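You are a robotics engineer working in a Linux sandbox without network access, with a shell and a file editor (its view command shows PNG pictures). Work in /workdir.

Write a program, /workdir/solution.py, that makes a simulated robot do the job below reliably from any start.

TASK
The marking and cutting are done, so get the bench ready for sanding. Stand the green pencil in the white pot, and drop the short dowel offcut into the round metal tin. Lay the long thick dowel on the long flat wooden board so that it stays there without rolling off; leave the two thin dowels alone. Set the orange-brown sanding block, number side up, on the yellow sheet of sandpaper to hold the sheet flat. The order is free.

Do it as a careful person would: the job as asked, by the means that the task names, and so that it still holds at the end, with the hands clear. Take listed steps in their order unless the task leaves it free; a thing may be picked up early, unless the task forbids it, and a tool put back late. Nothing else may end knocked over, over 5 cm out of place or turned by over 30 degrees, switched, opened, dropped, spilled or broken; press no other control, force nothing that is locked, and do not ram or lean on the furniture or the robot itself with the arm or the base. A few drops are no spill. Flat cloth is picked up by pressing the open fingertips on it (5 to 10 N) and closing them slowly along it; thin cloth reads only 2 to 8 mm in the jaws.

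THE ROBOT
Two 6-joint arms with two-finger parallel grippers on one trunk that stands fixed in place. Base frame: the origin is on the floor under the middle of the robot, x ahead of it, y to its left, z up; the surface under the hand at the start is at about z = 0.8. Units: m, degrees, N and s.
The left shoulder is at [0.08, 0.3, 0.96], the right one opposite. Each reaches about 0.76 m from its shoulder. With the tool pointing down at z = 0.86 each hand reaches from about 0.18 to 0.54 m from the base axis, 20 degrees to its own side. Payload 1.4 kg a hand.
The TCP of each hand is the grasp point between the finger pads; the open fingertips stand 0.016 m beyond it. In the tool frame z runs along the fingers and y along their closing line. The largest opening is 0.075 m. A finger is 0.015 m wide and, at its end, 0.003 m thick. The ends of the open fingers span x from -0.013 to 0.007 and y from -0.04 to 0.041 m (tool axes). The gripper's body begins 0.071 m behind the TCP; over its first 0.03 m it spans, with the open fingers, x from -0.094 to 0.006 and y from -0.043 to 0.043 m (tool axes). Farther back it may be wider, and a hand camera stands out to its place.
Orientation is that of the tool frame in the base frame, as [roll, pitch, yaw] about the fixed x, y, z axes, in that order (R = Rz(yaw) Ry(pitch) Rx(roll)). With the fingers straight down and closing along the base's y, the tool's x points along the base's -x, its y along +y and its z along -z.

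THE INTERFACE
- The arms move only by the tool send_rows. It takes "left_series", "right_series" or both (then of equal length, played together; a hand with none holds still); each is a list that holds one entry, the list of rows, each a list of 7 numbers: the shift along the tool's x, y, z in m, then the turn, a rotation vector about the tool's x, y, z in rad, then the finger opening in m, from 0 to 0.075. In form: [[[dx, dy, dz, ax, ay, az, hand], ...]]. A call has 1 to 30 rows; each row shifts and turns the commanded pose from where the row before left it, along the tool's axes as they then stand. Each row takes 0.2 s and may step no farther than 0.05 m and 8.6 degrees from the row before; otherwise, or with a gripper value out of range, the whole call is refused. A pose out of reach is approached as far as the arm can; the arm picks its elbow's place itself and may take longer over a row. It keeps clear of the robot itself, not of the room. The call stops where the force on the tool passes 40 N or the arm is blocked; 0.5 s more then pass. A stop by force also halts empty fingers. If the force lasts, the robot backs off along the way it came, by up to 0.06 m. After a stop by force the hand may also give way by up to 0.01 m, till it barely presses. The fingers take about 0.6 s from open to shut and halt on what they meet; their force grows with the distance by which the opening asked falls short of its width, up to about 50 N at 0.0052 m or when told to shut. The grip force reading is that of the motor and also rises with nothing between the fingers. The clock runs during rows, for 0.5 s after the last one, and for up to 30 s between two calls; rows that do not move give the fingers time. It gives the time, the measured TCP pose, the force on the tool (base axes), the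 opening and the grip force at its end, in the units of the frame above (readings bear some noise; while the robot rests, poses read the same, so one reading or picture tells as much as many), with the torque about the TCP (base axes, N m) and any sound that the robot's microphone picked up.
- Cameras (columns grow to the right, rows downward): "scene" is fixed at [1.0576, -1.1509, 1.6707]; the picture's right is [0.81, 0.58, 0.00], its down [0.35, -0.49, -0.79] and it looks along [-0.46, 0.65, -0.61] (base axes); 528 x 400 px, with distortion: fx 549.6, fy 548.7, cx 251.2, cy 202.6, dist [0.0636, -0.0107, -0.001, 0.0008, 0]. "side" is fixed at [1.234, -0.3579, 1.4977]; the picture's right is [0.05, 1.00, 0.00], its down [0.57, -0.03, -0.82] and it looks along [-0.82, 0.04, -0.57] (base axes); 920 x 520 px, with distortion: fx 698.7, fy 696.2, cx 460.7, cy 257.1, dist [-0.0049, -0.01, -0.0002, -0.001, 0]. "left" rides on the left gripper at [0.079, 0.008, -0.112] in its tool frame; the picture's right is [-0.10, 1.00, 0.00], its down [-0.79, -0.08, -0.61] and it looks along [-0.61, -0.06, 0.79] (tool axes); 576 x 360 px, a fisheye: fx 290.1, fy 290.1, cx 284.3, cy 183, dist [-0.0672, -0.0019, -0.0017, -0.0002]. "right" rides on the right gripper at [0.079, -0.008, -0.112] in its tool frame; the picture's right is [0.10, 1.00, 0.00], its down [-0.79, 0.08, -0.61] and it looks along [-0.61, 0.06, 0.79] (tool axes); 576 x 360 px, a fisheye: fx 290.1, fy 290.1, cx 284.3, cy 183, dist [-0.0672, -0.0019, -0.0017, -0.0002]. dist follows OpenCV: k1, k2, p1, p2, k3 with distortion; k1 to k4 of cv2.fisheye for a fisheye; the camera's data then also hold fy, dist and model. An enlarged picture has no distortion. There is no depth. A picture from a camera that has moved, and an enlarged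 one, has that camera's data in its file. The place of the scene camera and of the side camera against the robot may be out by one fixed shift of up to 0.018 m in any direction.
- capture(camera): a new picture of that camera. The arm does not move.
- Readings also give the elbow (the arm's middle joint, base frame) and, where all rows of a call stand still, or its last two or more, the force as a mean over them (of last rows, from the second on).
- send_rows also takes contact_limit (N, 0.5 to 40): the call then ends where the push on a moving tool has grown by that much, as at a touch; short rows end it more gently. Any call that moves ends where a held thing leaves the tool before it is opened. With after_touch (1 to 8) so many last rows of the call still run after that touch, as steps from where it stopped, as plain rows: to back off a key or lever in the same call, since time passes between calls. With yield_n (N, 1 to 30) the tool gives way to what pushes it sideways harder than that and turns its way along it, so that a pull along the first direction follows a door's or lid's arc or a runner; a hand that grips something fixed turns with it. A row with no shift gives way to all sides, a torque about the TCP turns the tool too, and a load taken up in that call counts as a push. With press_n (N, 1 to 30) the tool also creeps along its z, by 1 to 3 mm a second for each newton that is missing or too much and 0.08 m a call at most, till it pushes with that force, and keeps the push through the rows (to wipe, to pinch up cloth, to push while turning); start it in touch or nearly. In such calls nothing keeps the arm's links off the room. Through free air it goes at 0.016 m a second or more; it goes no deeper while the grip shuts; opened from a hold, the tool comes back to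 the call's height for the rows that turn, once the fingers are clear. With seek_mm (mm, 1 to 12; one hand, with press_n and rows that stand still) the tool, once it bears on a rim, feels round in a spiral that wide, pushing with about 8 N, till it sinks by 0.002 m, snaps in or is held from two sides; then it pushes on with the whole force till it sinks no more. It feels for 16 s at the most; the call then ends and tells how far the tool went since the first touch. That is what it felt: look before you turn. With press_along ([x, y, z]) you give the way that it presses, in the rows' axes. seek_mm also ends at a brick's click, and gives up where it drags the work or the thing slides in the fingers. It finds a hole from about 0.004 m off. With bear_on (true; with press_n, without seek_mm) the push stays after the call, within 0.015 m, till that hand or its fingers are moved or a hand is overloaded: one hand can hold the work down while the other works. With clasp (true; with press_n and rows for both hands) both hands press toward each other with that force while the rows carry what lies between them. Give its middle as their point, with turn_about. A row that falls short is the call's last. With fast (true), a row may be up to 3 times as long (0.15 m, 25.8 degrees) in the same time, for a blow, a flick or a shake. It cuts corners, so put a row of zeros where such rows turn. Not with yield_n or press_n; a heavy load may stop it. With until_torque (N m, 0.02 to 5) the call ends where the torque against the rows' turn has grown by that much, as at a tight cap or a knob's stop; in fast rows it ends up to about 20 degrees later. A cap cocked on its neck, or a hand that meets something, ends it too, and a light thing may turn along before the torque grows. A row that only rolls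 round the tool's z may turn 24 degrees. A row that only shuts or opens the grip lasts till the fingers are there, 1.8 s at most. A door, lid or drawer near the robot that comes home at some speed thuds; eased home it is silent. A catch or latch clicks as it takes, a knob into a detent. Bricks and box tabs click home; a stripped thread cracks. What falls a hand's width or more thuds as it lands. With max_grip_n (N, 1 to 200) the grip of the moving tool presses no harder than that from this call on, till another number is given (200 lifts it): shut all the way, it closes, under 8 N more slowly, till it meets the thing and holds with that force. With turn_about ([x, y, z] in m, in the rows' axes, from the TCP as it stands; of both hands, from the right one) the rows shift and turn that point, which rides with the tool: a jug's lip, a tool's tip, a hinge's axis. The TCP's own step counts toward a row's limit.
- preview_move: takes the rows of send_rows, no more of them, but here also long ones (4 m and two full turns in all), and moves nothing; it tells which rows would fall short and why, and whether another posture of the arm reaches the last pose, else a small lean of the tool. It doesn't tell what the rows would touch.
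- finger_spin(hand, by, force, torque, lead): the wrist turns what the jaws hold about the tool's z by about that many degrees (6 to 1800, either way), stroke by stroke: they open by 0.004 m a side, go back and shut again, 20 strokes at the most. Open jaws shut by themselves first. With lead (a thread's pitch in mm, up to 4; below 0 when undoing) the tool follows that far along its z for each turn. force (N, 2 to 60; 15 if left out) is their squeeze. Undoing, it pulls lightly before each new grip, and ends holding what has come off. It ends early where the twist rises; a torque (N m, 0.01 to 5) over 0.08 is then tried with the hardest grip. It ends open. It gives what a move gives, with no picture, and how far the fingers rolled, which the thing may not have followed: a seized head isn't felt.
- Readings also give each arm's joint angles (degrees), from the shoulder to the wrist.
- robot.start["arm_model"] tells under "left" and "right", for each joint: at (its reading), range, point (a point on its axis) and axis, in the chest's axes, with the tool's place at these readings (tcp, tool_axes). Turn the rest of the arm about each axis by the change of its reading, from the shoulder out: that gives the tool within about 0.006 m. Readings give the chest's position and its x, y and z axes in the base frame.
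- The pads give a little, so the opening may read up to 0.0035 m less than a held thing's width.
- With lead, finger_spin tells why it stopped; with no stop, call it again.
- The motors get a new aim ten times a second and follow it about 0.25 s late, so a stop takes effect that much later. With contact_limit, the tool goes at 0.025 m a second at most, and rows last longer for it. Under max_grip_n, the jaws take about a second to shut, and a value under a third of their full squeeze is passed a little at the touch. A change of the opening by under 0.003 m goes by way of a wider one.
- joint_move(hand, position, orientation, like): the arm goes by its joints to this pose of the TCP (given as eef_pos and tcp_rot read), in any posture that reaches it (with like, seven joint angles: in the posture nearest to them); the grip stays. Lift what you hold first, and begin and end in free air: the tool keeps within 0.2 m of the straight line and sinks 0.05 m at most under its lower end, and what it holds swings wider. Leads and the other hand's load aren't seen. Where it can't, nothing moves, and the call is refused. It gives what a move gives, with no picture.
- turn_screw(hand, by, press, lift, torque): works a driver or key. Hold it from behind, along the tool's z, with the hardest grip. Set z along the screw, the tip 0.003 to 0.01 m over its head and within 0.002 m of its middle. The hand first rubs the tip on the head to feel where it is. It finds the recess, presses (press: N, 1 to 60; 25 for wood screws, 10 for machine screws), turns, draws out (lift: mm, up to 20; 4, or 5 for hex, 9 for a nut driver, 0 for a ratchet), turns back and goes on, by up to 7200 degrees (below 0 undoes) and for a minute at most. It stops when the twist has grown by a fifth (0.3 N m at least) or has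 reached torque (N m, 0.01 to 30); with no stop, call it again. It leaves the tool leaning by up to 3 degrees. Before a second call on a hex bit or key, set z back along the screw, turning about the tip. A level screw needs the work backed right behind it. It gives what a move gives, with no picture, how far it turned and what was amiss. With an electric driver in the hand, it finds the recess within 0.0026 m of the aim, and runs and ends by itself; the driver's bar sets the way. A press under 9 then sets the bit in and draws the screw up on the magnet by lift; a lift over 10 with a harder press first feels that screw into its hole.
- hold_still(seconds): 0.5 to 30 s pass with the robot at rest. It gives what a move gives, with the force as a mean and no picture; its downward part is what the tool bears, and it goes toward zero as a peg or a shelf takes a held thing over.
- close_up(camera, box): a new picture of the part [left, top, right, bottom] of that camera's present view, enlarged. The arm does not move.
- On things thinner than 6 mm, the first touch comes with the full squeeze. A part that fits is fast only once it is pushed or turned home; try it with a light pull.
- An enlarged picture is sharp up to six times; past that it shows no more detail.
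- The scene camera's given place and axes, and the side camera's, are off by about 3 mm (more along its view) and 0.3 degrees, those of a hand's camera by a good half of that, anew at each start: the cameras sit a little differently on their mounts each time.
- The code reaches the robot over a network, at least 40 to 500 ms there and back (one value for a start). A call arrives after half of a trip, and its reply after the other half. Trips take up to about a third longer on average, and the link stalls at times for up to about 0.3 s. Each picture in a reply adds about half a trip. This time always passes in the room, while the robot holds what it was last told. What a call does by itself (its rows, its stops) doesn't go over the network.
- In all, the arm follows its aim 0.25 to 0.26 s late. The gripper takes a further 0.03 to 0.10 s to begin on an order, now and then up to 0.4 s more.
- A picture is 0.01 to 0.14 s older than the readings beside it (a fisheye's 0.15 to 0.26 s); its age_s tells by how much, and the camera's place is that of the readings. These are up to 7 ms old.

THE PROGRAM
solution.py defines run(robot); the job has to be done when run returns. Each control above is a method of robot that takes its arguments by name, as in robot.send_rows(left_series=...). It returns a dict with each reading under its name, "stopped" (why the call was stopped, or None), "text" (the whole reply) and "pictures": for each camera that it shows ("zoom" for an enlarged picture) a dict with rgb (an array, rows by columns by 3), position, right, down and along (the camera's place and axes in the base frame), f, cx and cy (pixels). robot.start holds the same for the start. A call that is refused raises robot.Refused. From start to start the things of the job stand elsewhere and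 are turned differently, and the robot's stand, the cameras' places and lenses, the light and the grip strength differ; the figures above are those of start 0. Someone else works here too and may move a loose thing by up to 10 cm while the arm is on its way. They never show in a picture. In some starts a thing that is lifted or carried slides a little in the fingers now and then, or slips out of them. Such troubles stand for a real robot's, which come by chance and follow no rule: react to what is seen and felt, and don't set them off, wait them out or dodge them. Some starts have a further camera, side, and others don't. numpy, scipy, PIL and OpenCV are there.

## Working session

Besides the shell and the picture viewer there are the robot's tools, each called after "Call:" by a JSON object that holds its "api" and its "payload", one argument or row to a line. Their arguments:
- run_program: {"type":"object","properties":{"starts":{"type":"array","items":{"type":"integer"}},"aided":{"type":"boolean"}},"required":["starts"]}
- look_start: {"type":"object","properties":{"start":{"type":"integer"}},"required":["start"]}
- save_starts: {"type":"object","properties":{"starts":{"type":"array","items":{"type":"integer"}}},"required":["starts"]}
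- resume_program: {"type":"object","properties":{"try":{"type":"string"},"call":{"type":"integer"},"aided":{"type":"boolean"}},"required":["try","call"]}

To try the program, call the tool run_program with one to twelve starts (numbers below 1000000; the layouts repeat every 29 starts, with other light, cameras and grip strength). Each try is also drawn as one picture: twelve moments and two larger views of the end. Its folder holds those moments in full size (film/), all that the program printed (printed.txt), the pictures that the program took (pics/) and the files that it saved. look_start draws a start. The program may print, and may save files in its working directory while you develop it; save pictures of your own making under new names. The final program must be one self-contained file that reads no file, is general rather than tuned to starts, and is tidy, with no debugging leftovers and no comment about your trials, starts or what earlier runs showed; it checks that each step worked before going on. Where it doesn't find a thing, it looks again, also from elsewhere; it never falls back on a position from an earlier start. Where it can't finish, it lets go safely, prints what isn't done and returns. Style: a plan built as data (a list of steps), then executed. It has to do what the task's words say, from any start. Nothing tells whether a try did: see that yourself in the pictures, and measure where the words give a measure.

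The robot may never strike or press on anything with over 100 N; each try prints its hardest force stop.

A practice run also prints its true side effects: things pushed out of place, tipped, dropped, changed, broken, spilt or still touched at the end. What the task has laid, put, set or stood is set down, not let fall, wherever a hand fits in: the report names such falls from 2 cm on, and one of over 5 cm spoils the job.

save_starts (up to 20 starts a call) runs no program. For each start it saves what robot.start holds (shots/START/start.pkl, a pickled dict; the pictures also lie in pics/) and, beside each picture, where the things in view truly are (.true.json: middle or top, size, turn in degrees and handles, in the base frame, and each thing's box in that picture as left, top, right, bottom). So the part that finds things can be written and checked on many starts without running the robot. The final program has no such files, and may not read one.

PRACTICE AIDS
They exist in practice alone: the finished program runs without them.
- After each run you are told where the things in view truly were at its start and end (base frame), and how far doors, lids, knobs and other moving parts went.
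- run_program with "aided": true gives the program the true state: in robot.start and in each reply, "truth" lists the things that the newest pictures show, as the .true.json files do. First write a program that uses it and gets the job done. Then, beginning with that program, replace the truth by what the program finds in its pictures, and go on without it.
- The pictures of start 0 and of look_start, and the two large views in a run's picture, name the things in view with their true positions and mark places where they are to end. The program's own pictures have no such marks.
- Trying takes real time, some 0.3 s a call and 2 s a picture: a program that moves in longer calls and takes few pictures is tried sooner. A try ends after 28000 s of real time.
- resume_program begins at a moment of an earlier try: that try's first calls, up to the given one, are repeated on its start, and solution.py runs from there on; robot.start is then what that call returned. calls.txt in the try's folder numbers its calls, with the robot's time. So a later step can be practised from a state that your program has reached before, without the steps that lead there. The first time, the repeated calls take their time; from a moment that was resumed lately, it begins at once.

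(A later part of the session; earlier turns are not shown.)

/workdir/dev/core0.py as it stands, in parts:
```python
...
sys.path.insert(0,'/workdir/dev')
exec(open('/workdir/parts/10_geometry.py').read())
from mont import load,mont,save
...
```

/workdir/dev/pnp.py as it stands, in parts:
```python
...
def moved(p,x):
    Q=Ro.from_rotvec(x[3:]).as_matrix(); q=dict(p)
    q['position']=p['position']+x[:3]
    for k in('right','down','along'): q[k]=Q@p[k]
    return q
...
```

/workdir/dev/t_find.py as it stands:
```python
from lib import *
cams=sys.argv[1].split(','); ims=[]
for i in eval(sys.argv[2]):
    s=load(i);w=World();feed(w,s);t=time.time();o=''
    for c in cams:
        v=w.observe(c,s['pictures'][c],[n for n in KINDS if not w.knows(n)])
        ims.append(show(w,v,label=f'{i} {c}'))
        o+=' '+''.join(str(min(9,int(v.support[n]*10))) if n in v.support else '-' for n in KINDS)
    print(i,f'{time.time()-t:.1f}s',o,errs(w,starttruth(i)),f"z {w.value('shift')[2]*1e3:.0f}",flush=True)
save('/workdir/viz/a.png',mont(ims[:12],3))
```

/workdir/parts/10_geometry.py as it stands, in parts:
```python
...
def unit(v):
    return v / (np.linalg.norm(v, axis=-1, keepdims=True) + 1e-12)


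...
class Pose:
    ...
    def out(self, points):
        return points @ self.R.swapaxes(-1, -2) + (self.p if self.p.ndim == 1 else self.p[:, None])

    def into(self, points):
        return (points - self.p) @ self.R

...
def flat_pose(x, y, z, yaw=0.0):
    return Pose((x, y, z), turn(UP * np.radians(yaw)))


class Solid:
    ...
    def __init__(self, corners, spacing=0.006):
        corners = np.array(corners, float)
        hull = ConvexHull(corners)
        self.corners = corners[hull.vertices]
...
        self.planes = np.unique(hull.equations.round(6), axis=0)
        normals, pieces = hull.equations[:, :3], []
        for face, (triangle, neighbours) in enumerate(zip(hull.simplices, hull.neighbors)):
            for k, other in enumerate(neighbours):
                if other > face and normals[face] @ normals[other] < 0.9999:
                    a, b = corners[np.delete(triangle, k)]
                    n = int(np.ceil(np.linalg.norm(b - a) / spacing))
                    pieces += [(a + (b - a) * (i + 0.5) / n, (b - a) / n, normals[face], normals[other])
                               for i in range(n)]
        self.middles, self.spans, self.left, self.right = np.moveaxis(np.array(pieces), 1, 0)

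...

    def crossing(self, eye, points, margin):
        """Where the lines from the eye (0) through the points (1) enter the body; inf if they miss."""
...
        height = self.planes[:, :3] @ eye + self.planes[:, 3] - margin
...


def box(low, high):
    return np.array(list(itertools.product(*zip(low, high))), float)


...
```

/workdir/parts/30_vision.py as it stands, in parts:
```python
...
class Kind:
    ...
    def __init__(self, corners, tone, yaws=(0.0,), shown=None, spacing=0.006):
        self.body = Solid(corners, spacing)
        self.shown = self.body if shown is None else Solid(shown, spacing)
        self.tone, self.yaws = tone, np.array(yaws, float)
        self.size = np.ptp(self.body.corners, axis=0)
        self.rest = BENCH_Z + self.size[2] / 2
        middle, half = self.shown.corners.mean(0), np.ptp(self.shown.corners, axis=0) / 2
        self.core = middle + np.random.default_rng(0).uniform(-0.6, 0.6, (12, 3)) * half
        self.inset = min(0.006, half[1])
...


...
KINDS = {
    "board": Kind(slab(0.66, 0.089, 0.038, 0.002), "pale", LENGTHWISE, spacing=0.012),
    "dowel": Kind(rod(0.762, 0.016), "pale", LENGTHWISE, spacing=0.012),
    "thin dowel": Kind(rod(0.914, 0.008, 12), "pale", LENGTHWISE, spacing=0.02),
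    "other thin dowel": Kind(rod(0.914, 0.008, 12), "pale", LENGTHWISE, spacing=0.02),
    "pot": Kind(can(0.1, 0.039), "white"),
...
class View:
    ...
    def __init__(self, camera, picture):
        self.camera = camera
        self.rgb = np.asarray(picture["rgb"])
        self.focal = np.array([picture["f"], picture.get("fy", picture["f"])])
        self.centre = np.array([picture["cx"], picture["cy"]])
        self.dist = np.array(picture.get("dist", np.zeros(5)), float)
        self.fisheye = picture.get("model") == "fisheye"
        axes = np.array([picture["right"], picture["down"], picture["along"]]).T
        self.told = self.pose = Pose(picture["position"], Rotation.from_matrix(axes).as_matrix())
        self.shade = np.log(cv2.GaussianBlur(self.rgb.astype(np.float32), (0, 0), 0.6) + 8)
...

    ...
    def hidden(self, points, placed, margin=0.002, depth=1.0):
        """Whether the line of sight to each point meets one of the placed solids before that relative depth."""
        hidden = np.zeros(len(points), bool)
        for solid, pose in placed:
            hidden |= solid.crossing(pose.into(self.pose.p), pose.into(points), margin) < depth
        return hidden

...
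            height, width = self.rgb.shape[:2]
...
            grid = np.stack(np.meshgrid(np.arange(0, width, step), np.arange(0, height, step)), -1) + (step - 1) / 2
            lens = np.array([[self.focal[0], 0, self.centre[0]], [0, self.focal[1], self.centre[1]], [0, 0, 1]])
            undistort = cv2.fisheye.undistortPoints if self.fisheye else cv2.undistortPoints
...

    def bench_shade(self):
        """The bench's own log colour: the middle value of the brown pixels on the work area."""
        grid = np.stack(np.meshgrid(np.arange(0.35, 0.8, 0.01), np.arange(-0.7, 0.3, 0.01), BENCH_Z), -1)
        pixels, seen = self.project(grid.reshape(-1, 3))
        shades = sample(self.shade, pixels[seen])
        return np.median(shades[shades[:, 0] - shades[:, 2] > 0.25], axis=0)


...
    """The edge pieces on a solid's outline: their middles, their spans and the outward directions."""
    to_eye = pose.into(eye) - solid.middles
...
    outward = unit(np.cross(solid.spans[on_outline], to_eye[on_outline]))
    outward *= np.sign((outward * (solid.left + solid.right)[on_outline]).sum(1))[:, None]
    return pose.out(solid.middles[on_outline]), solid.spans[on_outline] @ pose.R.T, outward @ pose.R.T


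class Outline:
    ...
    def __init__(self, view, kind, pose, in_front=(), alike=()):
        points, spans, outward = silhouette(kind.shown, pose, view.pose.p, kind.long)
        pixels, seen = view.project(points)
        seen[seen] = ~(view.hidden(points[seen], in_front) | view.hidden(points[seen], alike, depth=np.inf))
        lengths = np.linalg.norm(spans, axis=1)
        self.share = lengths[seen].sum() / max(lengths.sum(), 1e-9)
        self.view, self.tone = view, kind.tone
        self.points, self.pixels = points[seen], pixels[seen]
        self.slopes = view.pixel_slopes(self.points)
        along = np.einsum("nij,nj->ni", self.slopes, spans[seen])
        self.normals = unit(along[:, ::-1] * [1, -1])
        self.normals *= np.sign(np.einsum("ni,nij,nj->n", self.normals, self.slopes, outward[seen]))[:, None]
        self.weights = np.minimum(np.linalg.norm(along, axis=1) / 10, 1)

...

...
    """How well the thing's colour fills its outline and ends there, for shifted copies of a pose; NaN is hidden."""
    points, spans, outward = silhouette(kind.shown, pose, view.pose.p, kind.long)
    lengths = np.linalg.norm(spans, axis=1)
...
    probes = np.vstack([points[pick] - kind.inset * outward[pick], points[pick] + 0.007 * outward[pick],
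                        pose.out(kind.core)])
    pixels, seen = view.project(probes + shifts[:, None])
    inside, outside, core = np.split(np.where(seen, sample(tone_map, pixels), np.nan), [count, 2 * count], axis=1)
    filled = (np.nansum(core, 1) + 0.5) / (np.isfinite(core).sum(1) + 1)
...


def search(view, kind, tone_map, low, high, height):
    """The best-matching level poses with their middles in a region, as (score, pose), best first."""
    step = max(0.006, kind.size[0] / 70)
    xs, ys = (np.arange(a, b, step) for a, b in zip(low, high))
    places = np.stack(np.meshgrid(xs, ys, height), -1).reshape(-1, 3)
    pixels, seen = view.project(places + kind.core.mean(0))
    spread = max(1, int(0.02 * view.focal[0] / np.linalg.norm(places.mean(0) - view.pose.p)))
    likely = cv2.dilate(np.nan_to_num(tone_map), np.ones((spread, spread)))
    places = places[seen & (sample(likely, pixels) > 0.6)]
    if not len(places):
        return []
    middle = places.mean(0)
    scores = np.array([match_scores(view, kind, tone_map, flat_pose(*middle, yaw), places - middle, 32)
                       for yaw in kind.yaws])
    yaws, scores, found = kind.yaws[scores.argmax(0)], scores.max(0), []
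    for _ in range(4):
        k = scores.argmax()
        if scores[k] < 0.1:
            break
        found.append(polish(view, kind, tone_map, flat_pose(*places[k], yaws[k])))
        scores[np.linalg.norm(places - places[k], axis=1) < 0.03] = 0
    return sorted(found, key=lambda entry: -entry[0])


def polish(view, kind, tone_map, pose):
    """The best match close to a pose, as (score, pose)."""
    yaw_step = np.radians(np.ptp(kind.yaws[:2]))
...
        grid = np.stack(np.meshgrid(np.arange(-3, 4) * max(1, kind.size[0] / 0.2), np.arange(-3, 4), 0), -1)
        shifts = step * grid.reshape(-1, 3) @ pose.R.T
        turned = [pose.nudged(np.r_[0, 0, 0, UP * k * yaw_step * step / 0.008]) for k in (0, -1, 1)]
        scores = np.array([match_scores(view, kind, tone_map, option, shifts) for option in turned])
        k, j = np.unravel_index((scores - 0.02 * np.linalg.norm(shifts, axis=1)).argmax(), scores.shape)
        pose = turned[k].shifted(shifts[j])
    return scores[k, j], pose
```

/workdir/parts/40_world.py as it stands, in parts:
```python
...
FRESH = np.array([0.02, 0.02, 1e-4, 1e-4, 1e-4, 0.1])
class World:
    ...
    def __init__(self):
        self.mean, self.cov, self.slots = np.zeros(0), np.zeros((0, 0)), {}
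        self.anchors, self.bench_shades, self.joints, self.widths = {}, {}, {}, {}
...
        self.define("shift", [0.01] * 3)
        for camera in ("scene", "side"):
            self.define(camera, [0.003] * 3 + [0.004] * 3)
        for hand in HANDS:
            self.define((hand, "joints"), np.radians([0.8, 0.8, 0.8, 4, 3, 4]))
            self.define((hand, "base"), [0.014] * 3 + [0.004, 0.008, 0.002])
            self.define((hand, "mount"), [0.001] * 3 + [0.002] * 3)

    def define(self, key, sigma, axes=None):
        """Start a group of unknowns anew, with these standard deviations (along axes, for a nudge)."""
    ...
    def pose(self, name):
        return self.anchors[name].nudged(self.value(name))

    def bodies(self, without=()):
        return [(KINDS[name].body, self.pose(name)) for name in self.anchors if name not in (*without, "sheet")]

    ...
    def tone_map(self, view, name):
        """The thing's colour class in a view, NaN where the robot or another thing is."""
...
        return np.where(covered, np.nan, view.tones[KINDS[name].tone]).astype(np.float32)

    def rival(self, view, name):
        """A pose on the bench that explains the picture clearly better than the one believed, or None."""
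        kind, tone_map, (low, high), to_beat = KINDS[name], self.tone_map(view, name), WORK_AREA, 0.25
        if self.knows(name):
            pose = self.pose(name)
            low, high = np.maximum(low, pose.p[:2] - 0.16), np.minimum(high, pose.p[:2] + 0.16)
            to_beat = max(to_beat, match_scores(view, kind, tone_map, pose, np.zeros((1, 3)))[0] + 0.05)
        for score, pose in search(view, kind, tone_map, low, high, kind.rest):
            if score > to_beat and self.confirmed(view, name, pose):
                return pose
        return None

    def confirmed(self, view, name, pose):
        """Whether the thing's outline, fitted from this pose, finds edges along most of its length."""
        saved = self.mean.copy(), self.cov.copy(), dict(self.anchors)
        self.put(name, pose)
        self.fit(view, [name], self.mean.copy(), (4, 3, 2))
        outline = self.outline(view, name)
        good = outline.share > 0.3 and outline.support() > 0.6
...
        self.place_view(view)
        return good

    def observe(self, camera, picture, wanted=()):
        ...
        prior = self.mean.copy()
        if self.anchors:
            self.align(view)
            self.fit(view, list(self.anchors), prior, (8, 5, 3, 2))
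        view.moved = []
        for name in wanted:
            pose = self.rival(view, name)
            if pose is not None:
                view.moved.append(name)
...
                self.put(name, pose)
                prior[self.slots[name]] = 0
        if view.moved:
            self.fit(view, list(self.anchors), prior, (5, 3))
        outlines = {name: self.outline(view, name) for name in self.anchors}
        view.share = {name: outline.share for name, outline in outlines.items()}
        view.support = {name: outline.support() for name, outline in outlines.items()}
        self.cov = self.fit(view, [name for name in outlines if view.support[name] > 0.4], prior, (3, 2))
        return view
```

View /workdir/viz/a.png

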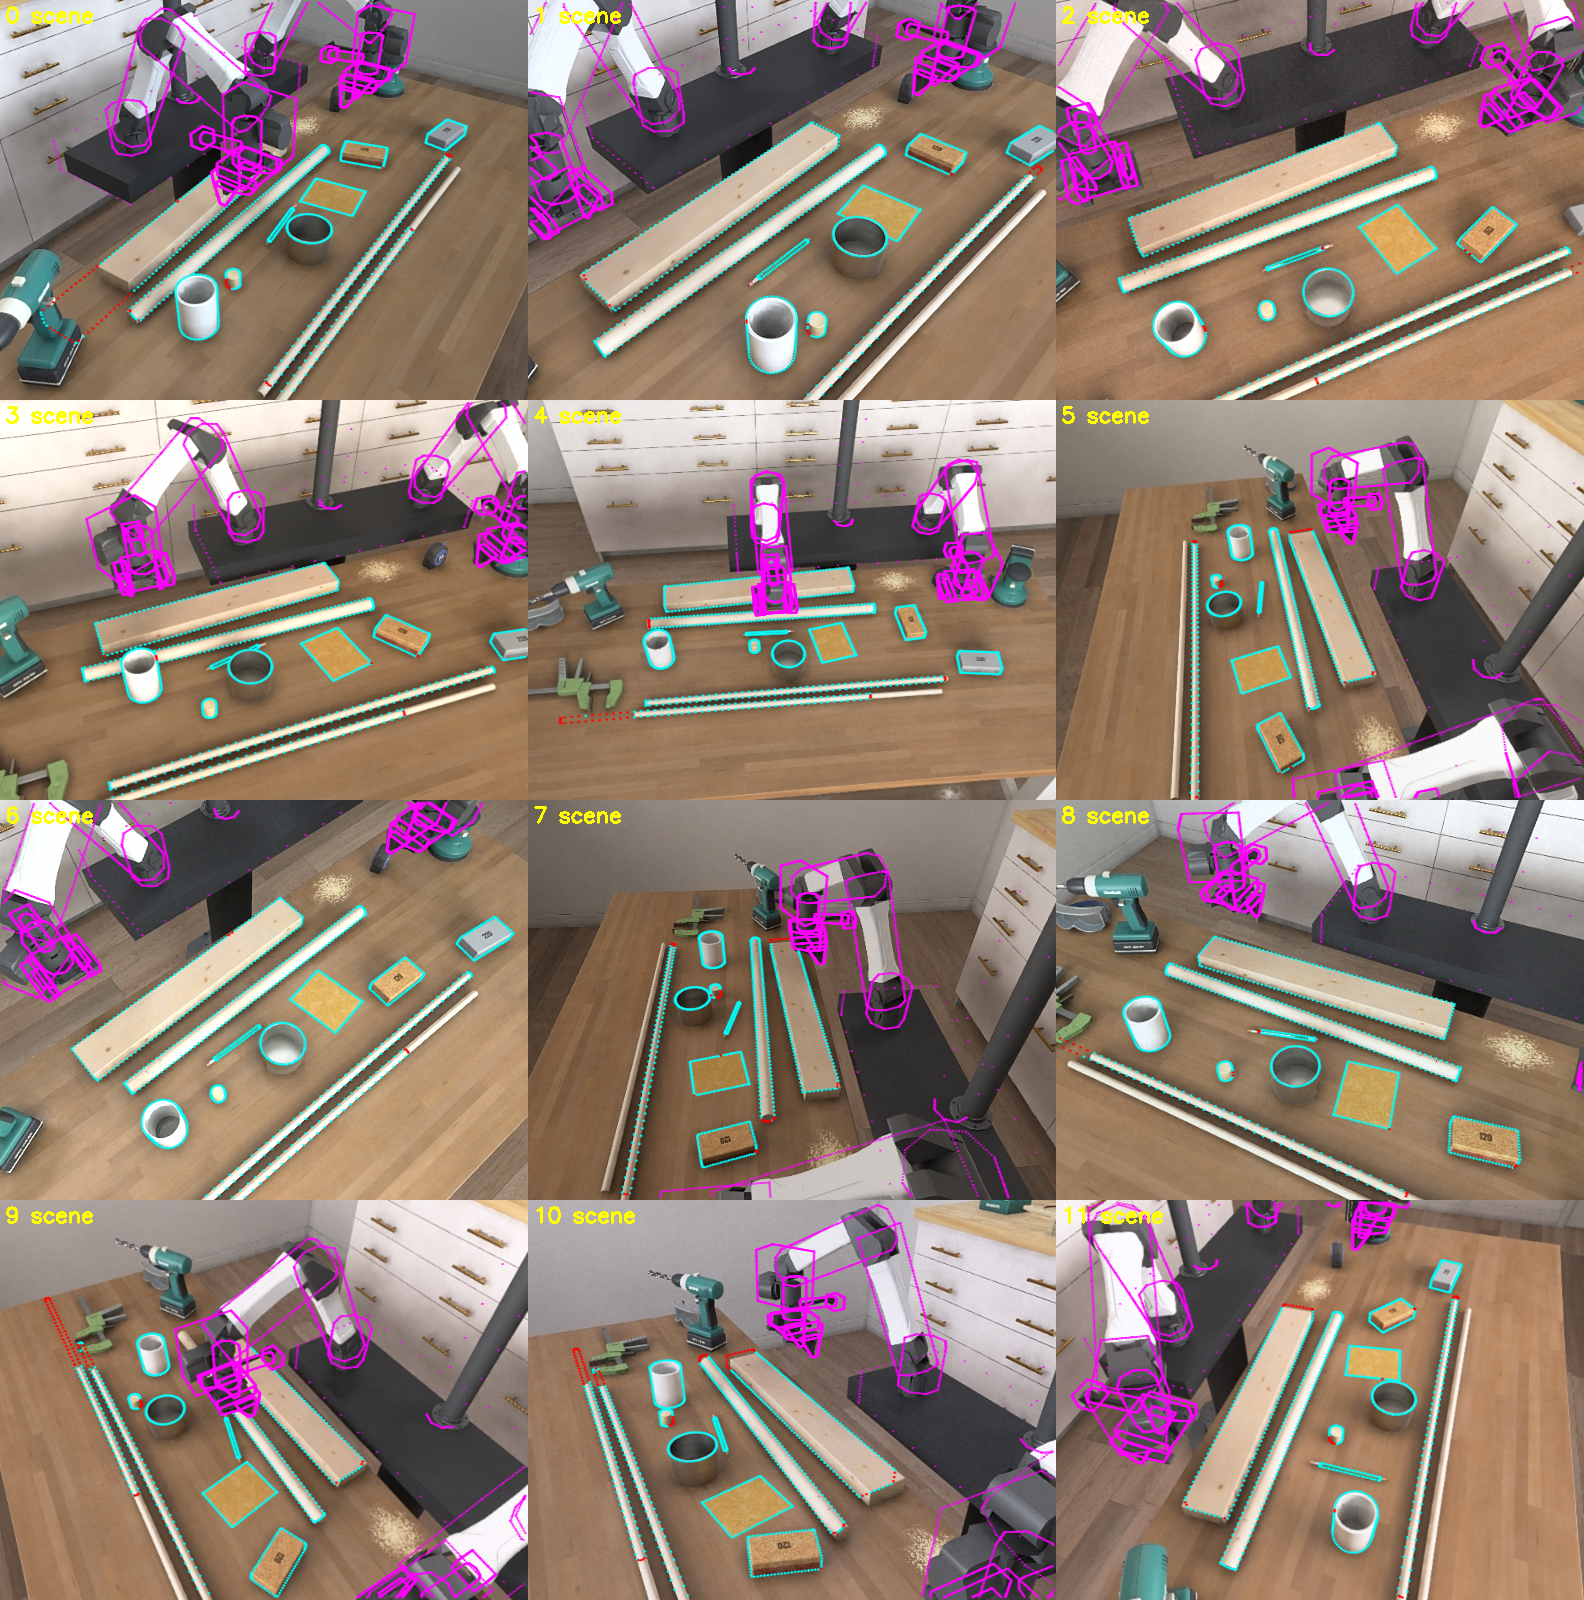

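```bash
cd /workdir; python3 - <<'E'
s=open('parts/30_vision.py').read()
s=s.replace('''        self.inset = min(0.006, half[1])
''','''        self.inset = min(0.006, half[1])
        self.long = self.size[0] > 0.5
''')
s=s.replace('''def silhouette(solid, pose, eye):
    """The edge pieces on a solid's outline: their middles, their spans and the outward directions."""
    to_eye = pose.into(eye) - solid.middles
    on_outline = (solid.left * to_eye).sum(1) * (solid.right * to_eye).sum(1) < 0
''','''def silhouette(solid, pose, eye, skip_near_end=False):
    """The edge pieces on a solid's outline: their middles, their spans and the outward directions."""
    to_eye = pose.into(eye) - solid.middles
    left_seen = (solid.left * to_eye).sum(1) > 0
    on_outline = left_seen != ((solid.right * to_eye).sum(1) > 0)
    if skip_near_end:  # end grain is as dark as the bench
        on_outline &= abs(np.where(left_seen, solid.left[:, 0], solid.right[:, 0])) < 0.5
''')
s=s.replace("silhouette(kind.shown, pose, view.pose.p)","silhouette(kind.shown, pose, view.pose.p, kind.long)")
s=s.replace('''    pick = np.searchsorted(np.cumsum(lengths), (np.arange(48) + 0.5) / 48 * lengths.sum())
''','''    pick = np.searchsorted(np.cumsum(lengths), (np.arange(count) + 0.5) / count * lengths.sum())
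''').replace("def match_scores(view, kind, tone_map, pose, shifts):","def match_scores(view, kind, tone_map, pose, shifts, count=200):")
s=s.replace('''[48, 96], axis=1)''','''[count, 2 * count], axis=1)''')
s=s.replace('''    return np.nansum(inside - outside, 1) / 48 * np.sqrt(filled)''','''    return np.nansum(1.3 * inside - 0.3 - np.nan_to_num(outside, nan=0.4), 1) / count * np.sqrt(filled)''')
s=s.replace("flat_pose(*middle, yaw), places - middle)","flat_pose(*middle, yaw), places - middle, 32)")
s=s.replace("for step in (0.004, 0.0015):","for step in (0.004, 0.002, 0.001):")
s=s.replace("scores - 0.2 * np.linalg.norm(shifts, axis=1)","scores - 0.02 * np.linalg.norm(shifts, axis=1)")
a=s.index('    def covered(self'); b=s.index('    def bench_shade')
s=s[:a]+'''    def covered(self, key, placed):
        """A mask of the pixels in which the placed solids appear; it is kept under the key."""
        if key not in self.masks:
            height, width = self.rgb.shape[:2]
            step = max(3, width // 200)
            grid = np.stack(np.meshgrid(np.arange(0, width, step), np.arange(0, height, step)), -1) + (step - 1) / 2
            lens = np.array([[self.focal[0], 0, self.centre[0]], [0, self.focal[1], self.centre[1]], [0, 0, 1]])
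            undistort = cv2.fisheye.undistortPoints if self.fisheye else cv2.undistortPoints
            plane = undistort(grid.reshape(-1, 1, 2), lens, self.dist)[:, 0]
            rays = self.pose.out(unit(np.c_[plane, np.ones(len(plane))]))
            mask = self.hidden(rays, placed, 0.002, 3.0).reshape(grid.shape[:2])
            self.masks[key] = mask.repeat(step, 0).repeat(step, 1)[:height, :width]
        return self.masks[key]

'''+s[b:]
s=s.replace("self.tones, self.robot_parts = None, []","self.tones, self.robot_parts, self.masks = {}, [], {}")
open('parts/30_vision.py','w').write(s)
s=open('parts/10_geometry.py').read()
a=s.index('    def crossing(');b=s.index('def box(')
s=s[:a]+'''    def crossing(self, eye, points, margin):
        """Where the lines from the eye (0) through the points (1) enter the body; inf if they miss."""
        rays, entry = points - eye, np.full(len(points), np.inf)
        miss = np.linalg.norm(np.cross(unit(rays), self.middle - eye), axis=1)
        near = miss < self.radius + 2 * margin
        height = self.planes[:, :3] @ eye + self.planes[:, 3] - margin
        slope = self.planes[:, :3] @ rays[near].T
        at = -height[:, None] / np.where(abs(slope) < 1e-9, 1e-9, slope)
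        enter = np.where(slope < 0, at, -np.inf).max(0)
        leave = np.where(slope >= 0, at, np.inf).min(0)
        entry[near] = np.where((enter < leave) & (leave > 0), enter, np.inf)
        return entry


'''+s[b:]
s=s.replace('''        self.planes = np.unique''','''        self.middle = self.corners.mean(0)
        self.radius = np.linalg.norm(self.corners - self.middle, axis=1).max()
        self.planes = np.unique''')
open('parts/10_geometry.py','w').write(s)
s=open('parts/40_world.py').read()
s=s.replace('''        covered = view.covered(view.robot_parts + self.bodies([name]))
''','''        covered = view.covered("robot", view.robot_parts)
        for other in self.anchors.keys() - {name, "sheet"}:
            covered = covered | view.covered(other, [(KINDS[other].body, self.pose(other))])
''')
s=s.replace('''                view.moved.append(name)
''','''                view.moved.append(name)
                view.masks.pop(name, None)
''')
s=s.replace("WORK_AREA, 0.3","WORK_AREA, 0.25")
s=s.replace("dict(self.anchors), dict(self.slots)\n","dict(self.anchors)\n").replace("self.mean, self.cov, self.anchors, self.slots = saved","self.mean, self.cov, self.anchors = saved")
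s=s.replace('''        self.define("shift", [0.01] * 3)
''','''        for key in ("picture", *KINDS):
            self.define(key, FRESH)
        self.define("shift", [0.01] * 3)
''').replace('''                prior = np.pad(prior, (0, len(self.mean) - len(prior)))
''','')
open('parts/40_world.py','w').write(s)
E
cd dev; export OPENBLAS_NUM_THREADS=1; (python3 t_find.py scene "range(0,40,2)" > /tmp/a.txt &  python3 t_find.py scene "range(1,40,2)" > /tmp/b.txt; wait); sort -n /tmp/a.txt /tmp/b.txt | sed 's/\[grey block MISSING\]//'
```

```text
0 5.4s  999-9999997 off [-14.4  30.5] pen 0 pot 3 off 4 tin 2 dow 8 boa 11!!! blo 8 she 4 gre 15!!! [other thin dowel MISSING]  z -6
1 5.1s  999-9999998 off [-7.1  6.2] pen 5 pot 1 off 2 tin 1 dow 0 boa 1 blo 0 she 0 gre 3  z -7
2 4.4s  999999999-9 off [-3.   3.1] pen 6 pot 3 off 0 tin 0 dow 0 boa 12!!! blo 2 she 1   z -13
3 5.0s  999-9999979 off [-15.2  -7.1] pen 3 pot 5 off 0 tin 1 dow 1 boa 4 blo 4 she 2 gre 23!!!  z -11
4 4.3s  999-9999999 off [-18.8  -6.2] pen 6 pot 6 off 1 tin 2 dow 5 boa 6 blo 4 she 2 gre 8 [other thin dowel MISSING]  z -5
5 3.6s  999-99999-7 off [ -2.5 -11.7] pen 4 pot 6 off 2 tin 4 dow 2 boa 2 blo 6 she 6   z -9
6 4.3s  99999999999 off [-9.9 -2. ] pen 6 pot 3 off 0 tin 1 dow 1 boa 1 blo 2 she 1 gre 3  z -8
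7 3.7s  999-99999-7 off [-4.5 -9.7] pen 1 pot 6 off 2 tin 3 dow 1 boa 1 blo 5 she 5   z -5
8 4.0s  999-99999-9 off [-6.7 -3.9] pen 7 pot 5 off 1 tin 0 dow 0 boa 8 blo 2 she 1   z -5
9 3.5s  999-99999-7 off [-1.6 -7.3] pen 0 pot 9 off 5 tin 3 dow 15!!! boa 5 blo 2 she 1  [other thin dowel MISSING]  z -12
10 4.4s  999-99999-7 off [ -3.2 -25.3] pen 1 pot 6 off 1 tin 1 dow 1 boa 2 blo 5 she 4   z -9
11 4.2s  999-9999998 off [0.5 1.8] pen 6 pot 4 off 1 tin 0 dow 0 boa 0 blo 1 she 1 gre 3  z -7
12 3.7s  999-99999-9 off [-12.4   6. ] pen 5 pot 2 off 1 tin 0 dow 1 boa 9 blo 1 she 1  [other thin dowel MISSING]  z -3
13 5.2s  799-89999-9 off [-9.4 -3.6] pen 9 pot 3 off 1 tin 1 dow 2 boa 7 blo 2 she 1   z -6
14 4.5s  999-9999999 off [-11.1  13.3] pen 2 pot 3 off 1 tin 1 dow 1 boa 4 blo 2 she 0 gre 4  z -6
15 3.3s  989-99-9998 off [-7.7 10.6] pen 6 pot 0 off 1 tin 1 dow 58!!! boa 8 [block MISSING] she 2 gre 8 [other thin dowel MISSING]  z -5
16 4.3s  999-9999998 off [ 3.2 17.1] pen 4 pot 3 off 2 tin 1 dow 5 boa 4 blo 4 she 0 gre 10  z -7
17 3.8s  999-89999-8 off [-6.8 -0.2] pen 8 pot 3 off 1 tin 1 dow 1 boa 6 blo 1 she 0   z -13
18 3.4s  999-8999997 off [-5.2 -0.1] pen 1 pot 5 off 3 tin 1 dow 4 boa 3 blo 1 she 1 gre 2 [other thin dowel MISSING]  z -10
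19 3.5s  999-99999-7 off [ -4.3 -27.7] pen 3 pot 8 off 2 tin 5 dow 4 boa 4 blo 7 she 7   z -10
20 4.7s  999999999-9 off [-11.5  -0.9] pen 7 pot 6 off 2 tin 1 dow 1 boa 2 blo 2 she 1   z -2
21 3.6s  999-9998998 off [-5.4  9.1] pen 6 pot 0 off 2 tin 2 dow 11!!! boa 1 blo 1 she 1 gre 4 [other thin dowel MISSING]  z -10
22 4.1s  999-9999978 off [-11.2  -3.5] pen 1 pot 6 off 2 tin 0 dow 16!!! boa 8 blo 2 she 1 gre 1256/-82!!! [other thin dowel MISSING]  z -10
23 3.7s  999-9999999 off [-2.4  8.6] pen 5 pot 2 off 1 tin 1 dow 1 boa 8 blo 1 she 0 gre 19!!! [other thin dowel MISSING]  z -10
24 3.1s  999-99999-9 off [-7.7 -4.3] pen 6 pot 4 off 0 tin 1 dow 0 boa 19!!! blo 1 she 1  [other thin dowel MISSING]  z -6
25 3.4s  869-9999998 off [-0.2 14.5] pen 4 pot 0 off 3 tin 1 dow 199!!! boa 61!!! blo 4 she 3 gre 8 [other thin dowel MISSING]  z -3
26 3.4s  999-99999-8 off [-5.4 -3.1] pen 3 pot 7 off 3 tin 2 dow 0 boa 7 blo 1 she 0   z -9
27 3.5s  999-99999-7 off [  5.4 -12.5] pen 4 pot 8 off 4 tin 3 dow 3 boa 3 blo 5 she 5   z -8
28 4.3s  999999999-- off [-12.2  -5.4] pen 2 pot 7 [offcut MISSING] tin 1 dow 1 boa 0 blo 5 she 2   z -11
29 3.3s  999-99999-7 off [ 4.3 -5. ] pen 6 pot 4 off 1 tin 1 dow 0 boa 0 blo 1 she 1  [other thin dowel MISSING]  z -6
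30 4.0s  999-99999-8 off [ 1.  -5.9] pen 4 pot 3 off 0 tin 1 dow 0 boa 1 blo 1 she 1   z -9
31 6.4s  -897989996- off [13.6 13.3] pen 6 pot 7 [offcut MISSING] tin 0 dow 4 [board MISSING] blo 6 she 3 gre 529/9!!!  z -6
32 4.0s  99999999999 off [-5.5 -2.8] pen 4 pot 1 off 2 tin 0 dow 1 boa 1 blo 0 she 0 gre 1  z -12
33 4.6s  999999999-9 off [-15.5  -1.4] pen 7 pot 6 off 2 tin 1 dow 1 boa 4 blo 1 she 1   z -5
34 4.7s  999-89999-9 off [-11.8  12.2] pen 7 pot 3 off 2 tin 0 dow 1 boa 1 blo 2 she 0   z -12
35 4.4s  999-9999997 off [-5.2  7.4] pen 8 pot 5 off 1 tin 1 dow 1 boa 1 blo 3 she 1 gre 3  z -9
36 4.3s  999-9999998 off [-3.1 11.1] pen 7 pot 2 off 1 tin 1 dow 22!!! boa 0 blo 5 she 1 gre 0  z -9
37 4.3s  999-9999999 off [-2.8  7.9] pen 5 pot 4 off 0 tin 0 dow 1 boa 5 blo 4 she 1 gre 25!!!  z -8
38 3.6s  999-99999-7 off [ 3.2 -6.4] pen 0 pot 6 off 2 tin 1 dow 1 boa 6 blo 1 she 0  [other thin dowel MISSING]  z -7
39 4.1s  999-9999989 off [-10.9  -2.2] pen 5 pot 3 off 2 tin 0 dow 3 boa 7 blo 1 she 1 gre 19!!!  z -9
```

```bash
cd /workdir; ls; wc -l parts/*.py dev/*.py; cat parts/10_geometry.py parts/20_robot.py
```

```text
dev
parts
pics
runs
shots
solution.py
start0
viz
  133 parts/10_geometry.py
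   81 parts/20_robot.py
  231 parts/30_vision.py
  229 parts/40_world.py
   49 dev/cam0.py
   34 dev/col0.py
  112 dev/core0.py
   20 dev/err0.py
   29 dev/err1.py
   30 dev/err2.py
   30 dev/err3.py
   32 dev/exhead.py
   45 dev/kin.py
   18 dev/kin0.py
   48 dev/lib.py
   20 dev/mont.py
   39 dev/pnp.py
   27 dev/reach.py
   10 dev/t_find.py
   29 dev/tab.py
 1246 total
import itertools

import cv2
import numpy as np
from scipy.spatial import ConvexHull
from scipy.spatial.transform import Rotation

BENCH_Z = 0.8
UP = np.array([0.0, 0.0, 1.0])


# ---------------------------------------------------------------- geometry

def unit(v):
    return v / (np.linalg.norm(v, axis=-1, keepdims=True) + 1e-12)


def turn(rotvec):
    return Rotation.from_rotvec(rotvec).as_matrix()


def rotvec(matrix):
    return Rotation.from_matrix(matrix).as_rotvec()


def heading(v):
    return np.degrees(np.arctan2(v[1], v[0]))


def toward(degrees):
    return np.array([np.cos(np.radians(degrees)), np.sin(np.radians(degrees)), 0.0])


class Pose:
    """A rigid placement, or a batch of them: position p and rotation R."""

    def __init__(self, p=(0, 0, 0), R=None):
        self.p = np.array(p, float)
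        self.R = np.eye(3) if R is None else np.array(R, float)

    def __matmul__(self, other):
        return Pose((self.R @ other.p[..., None])[..., 0] + self.p, self.R @ other.R)

    def __getitem__(self, index):
        return Pose(self.p[index], self.R[index])

    def inverse(self):
        back = self.R.swapaxes(-1, -2)
        return Pose(-(back @ self.p[..., None])[..., 0], back)

    def out(self, points):
        return points @ self.R.swapaxes(-1, -2) + (self.p if self.p.ndim == 1 else self.p[:, None])

    def into(self, points):
        return (points - self.p) @ self.R

    def shifted(self, shift):
        return Pose(self.p + shift, self.R)

    def nudged(self, delta):
        """Shifted by delta[:3] and turned about its own origin by delta[3:], in the outer axes."""
        return Pose(self.p + delta[..., :3], turn(delta[..., 3:]) @ self.R)

    def minus(self, other):
        """The nudge that takes the other pose to this one."""
        return np.r_[self.p - other.p, rotvec(self.R @ other.R.T)]


def flat_pose(x, y, z, yaw=0.0):
    return Pose((x, y, z), turn(UP * np.radians(yaw)))


class Solid:
    """A convex body: its face planes, and short pieces of its edges for outlines."""

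    def __init__(self, corners, spacing=0.006):
        corners = np.array(corners, float)
        hull = ConvexHull(corners)
        self.corners = corners[hull.vertices]
        self.middle = self.corners.mean(0)
        self.radius = np.linalg.norm(self.corners - self.middle, axis=1).max()
        self.planes = np.unique(hull.equations.round(6), axis=0)
        normals, pieces = hull.equations[:, :3], []
        for face, (triangle, neighbours) in enumerate(zip(hull.simplices, hull.neighbors)):
            for k, other in enumerate(neighbours):
                if other > face and normals[face] @ normals[other] < 0.9999:
                    a, b = corners[np.delete(triangle, k)]
                    n = int(np.ceil(np.linalg.norm(b - a) / spacing))
                    pieces += [(a + (b - a) * (i + 0.5) / n, (b - a) / n, normals[face], normals[other])
                               for i in range(n)]
        self.middles, self.spans, self.left, self.right = np.moveaxis(np.array(pieces), 1, 0)

    def gap(self, points):
        """A lower bound of each point's distance to the body, negative inside."""
        return (points @ self.planes[:, :3].T + self.planes[:, 3]).max(-1)

    def crossing(self, eye, points, margin):
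        """Where the lines from the eye (0) through the points (1) enter the body; inf if they miss."""
        rays, entry = points - eye, np.full(len(points), np.inf)
        miss = np.linalg.norm(np.cross(unit(rays), self.middle - eye), axis=1)
        near = miss < self.radius + 2 * margin
        height = self.planes[:, :3] @ eye + self.planes[:, 3] - margin
        slope = self.planes[:, :3] @ rays[near].T
        at = -height[:, None] / np.where(abs(slope) < 1e-9, 1e-9, slope)
        enter = np.where(slope < 0, at, -np.inf).max(0)
        leave = np.where(slope >= 0, at, np.inf).min(0)
        entry[near] = np.where((enter < leave) & (leave > 0), enter, np.inf)
        return entry


def box(low, high):
    return np.array(list(itertools.product(*zip(low, high))), float)


def slab(length, width, height, chamfer=0.0):
    half = np.array([length, width, height]) / 2
    return np.vstack([box(-h, h) for h in half - chamfer * (1 - np.eye(3))])


def lathe(profile, axis, sides=24):
    """Corners of a round body from (place along the axis, radius) pairs."""
    a = np.linspace(0, 2 * np.pi, sides, endpoint=False)
    rings = [np.c_[np.full(sides, s), r * np.cos(a), r * np.sin(a)] for s, r in profile]
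    return np.roll(np.vstack(rings), axis, axis=1)


def rod(length, radius, sides=24):
    return lathe([(-length / 2, radius), (length / 2, radius)], 0, sides)


def can(height, radius, sides=24):
    return lathe([(-height / 2, radius), (height / 2, radius)], 2, sides)


# ---------------------------------------------------------------- the robot's build

HANDS = ("right", "left")
SHOULDER = {"left": np.array([0.06, 0.3, 0.96]), "right": np.array([0.06, -0.3, 0.96])}
# An arm's zero posture has the upper arm upright and the forearm and tool level; places are from the shoulder.
JOINT_POINTS = np.array([[0, 0, 0], [0.02, 0, 0], [0.02, 0, 0.264], [0.265, 0, 0.324],
                         [0.339, 0, 0.324], [0.339, 0, 0.324]])
JOINT_AXES = np.eye(3)[[2, 1, 1, 1, 2, 0]]
JOINT_LOW = np.radians([-100, -60, -68, -88, -80, -118])
JOINT_HIGH = np.radians([100, 110, 85, 88, 80, 118])
TOOL_AT_ZERO = Pose((0.5053, 0, 0.28), [[0, 0, 1], [0, 1, 0], [-1, 0, 0]])
OPEN = 0.075
TIP = 0.016


def link_poses(joints):
    """How each of the six links has moved from the zero posture."""
    moved, out = Pose(), []
    for k, (point, axis) in enumerate(zip(JOINT_POINTS, JOINT_AXES)):
        R = turn(joints[..., k, None] * axis)
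        moved = moved @ Pose(point - R @ point, R)
        out.append(moved)
    return out


def joints_for(tool):
    """Joint angles for tool poses given from the shoulder; out of reach, the elbow comes out straight."""
    wrist = tool.p - tool.R @ (TOOL_AT_ZERO.R.T @ (TOOL_AT_ZERO.p - JOINT_POINTS[5]))
    swing = np.arctan2(wrist[..., 1], wrist[..., 0])
    R = turn(-swing[..., None] * UP) @ tool.R
    pitch = np.arctan2(-R[..., 2, 2], R[..., 0, 2])
    R = turn(-pitch[..., None] * JOINT_AXES[1]) @ R
    link = JOINT_POINTS[4, 0] - JOINT_POINTS[3, 0]
    ahead = np.hypot(wrist[..., 0], wrist[..., 1]) - JOINT_POINTS[1, 0] - link * np.cos(pitch)
    above = wrist[..., 2] + link * np.sin(pitch)
    forearm = JOINT_POINTS[3] - JOINT_POINTS[2]
    a, b = JOINT_POINTS[2, 2], np.linalg.norm(forearm)
    bend = np.arccos(np.clip((ahead ** 2 + above ** 2 - a * a - b * b) / (2 * a * b), -1, 1))
    lean = np.arctan2(ahead, above) - np.arctan2(b * np.sin(bend), a + b * np.cos(bend))
    elbow = bend - np.arctan2(forearm[0], forearm[2])
    return np.stack([swing, lean, elbow, pitch - lean - elbow, np.arcsin(np.clip(R[..., 1, 2], -1, 1)),
                     np.arctan2(R[..., 2, 1], -R[..., 2, 0])], -1)


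def joint_room(joints):
    """Degrees left to the nearest joint limit."""
    return np.degrees(np.minimum(joints - JOINT_LOW, JOINT_HIGH - joints).min(-1))


def tool_axes(yaw, tilt):
    """Fingers down, then leaning by tilt toward the heading yaw, with a level closing line."""
    angles = np.stack(np.broadcast_arrays(yaw, -np.asarray(tilt, float)), -1)
    return Rotation.from_euler("ZY", angles, degrees=True).as_matrix() @ np.diag([-1.0, 1.0, -1.0])


def bar(a, b, radius):
    a, b = np.array(a, float), np.array(b, float)
    along = Rotation.align_vectors([b - a], [[1, 0, 0]])[0].as_matrix()
    return Pose((a + b) / 2, along).out(rod(np.linalg.norm(b - a), radius, 8))


def finger_part(sections, side):
    """Corners from (z, back edge, thickness) sections; the inner face is at y = 0."""
    return [(x, side * y, z) for z, back, thick in sections for x in (back, 0.007) for y in (0, thick)]


FINGER_SECTIONS = ([(TIP, -0.008, 0.003), (-0.02, -0.022, 0.009), (-0.05, -0.045, 0.02)],
                   [(-0.05, -0.045, 0.02), (-0.066, -0.094, 0.024), (-0.088, -0.094, 0.028)])
FINGERS = [(side, Solid(finger_part(sections, side), 0.012)) for side in (-1, 1) for sections in FINGER_SECTIONS]
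PALM = [Solid(box((-0.094, -0.046, -0.101), (0.006, 0.046, -0.071)), 0.015),
        Solid(bar((-0.044, 0, -0.1), (-0.044, 0, -0.2), 0.032), 0.02)]
CAMERA_PARTS = [Solid(box((0.068, -0.022, -0.134), (0.1, 0.022, -0.102)), 0.015),
                Solid(bar((-0.02, 0, -0.13), (0.08, 0, -0.12), 0.014), 0.02)]
ARM_LINKS = [(0, Solid(bar((0, 0, -0.07), (0, 0, 0.04), 0.05), 0.04)),
             (1, Solid(bar((0.02, 0, -0.03), (0.02, 0, 0.3), 0.05), 0.04)),
             (2, Solid(bar((0.0, 0, 0.3), (0.29, 0, 0.324), 0.05), 0.04)),
             (3, Solid(box((0.235, -0.036, 0.29), (0.372, 0.036, 0.422)), 0.03))]
TRUNK = [Solid(box((-0.12, -0.41, 0.8), (0.15, 0.41, 0.895)), 1.0),
         Solid(bar((0, 0, 0.89), (0, 0, 1.8), 0.035), 1.0)]
```

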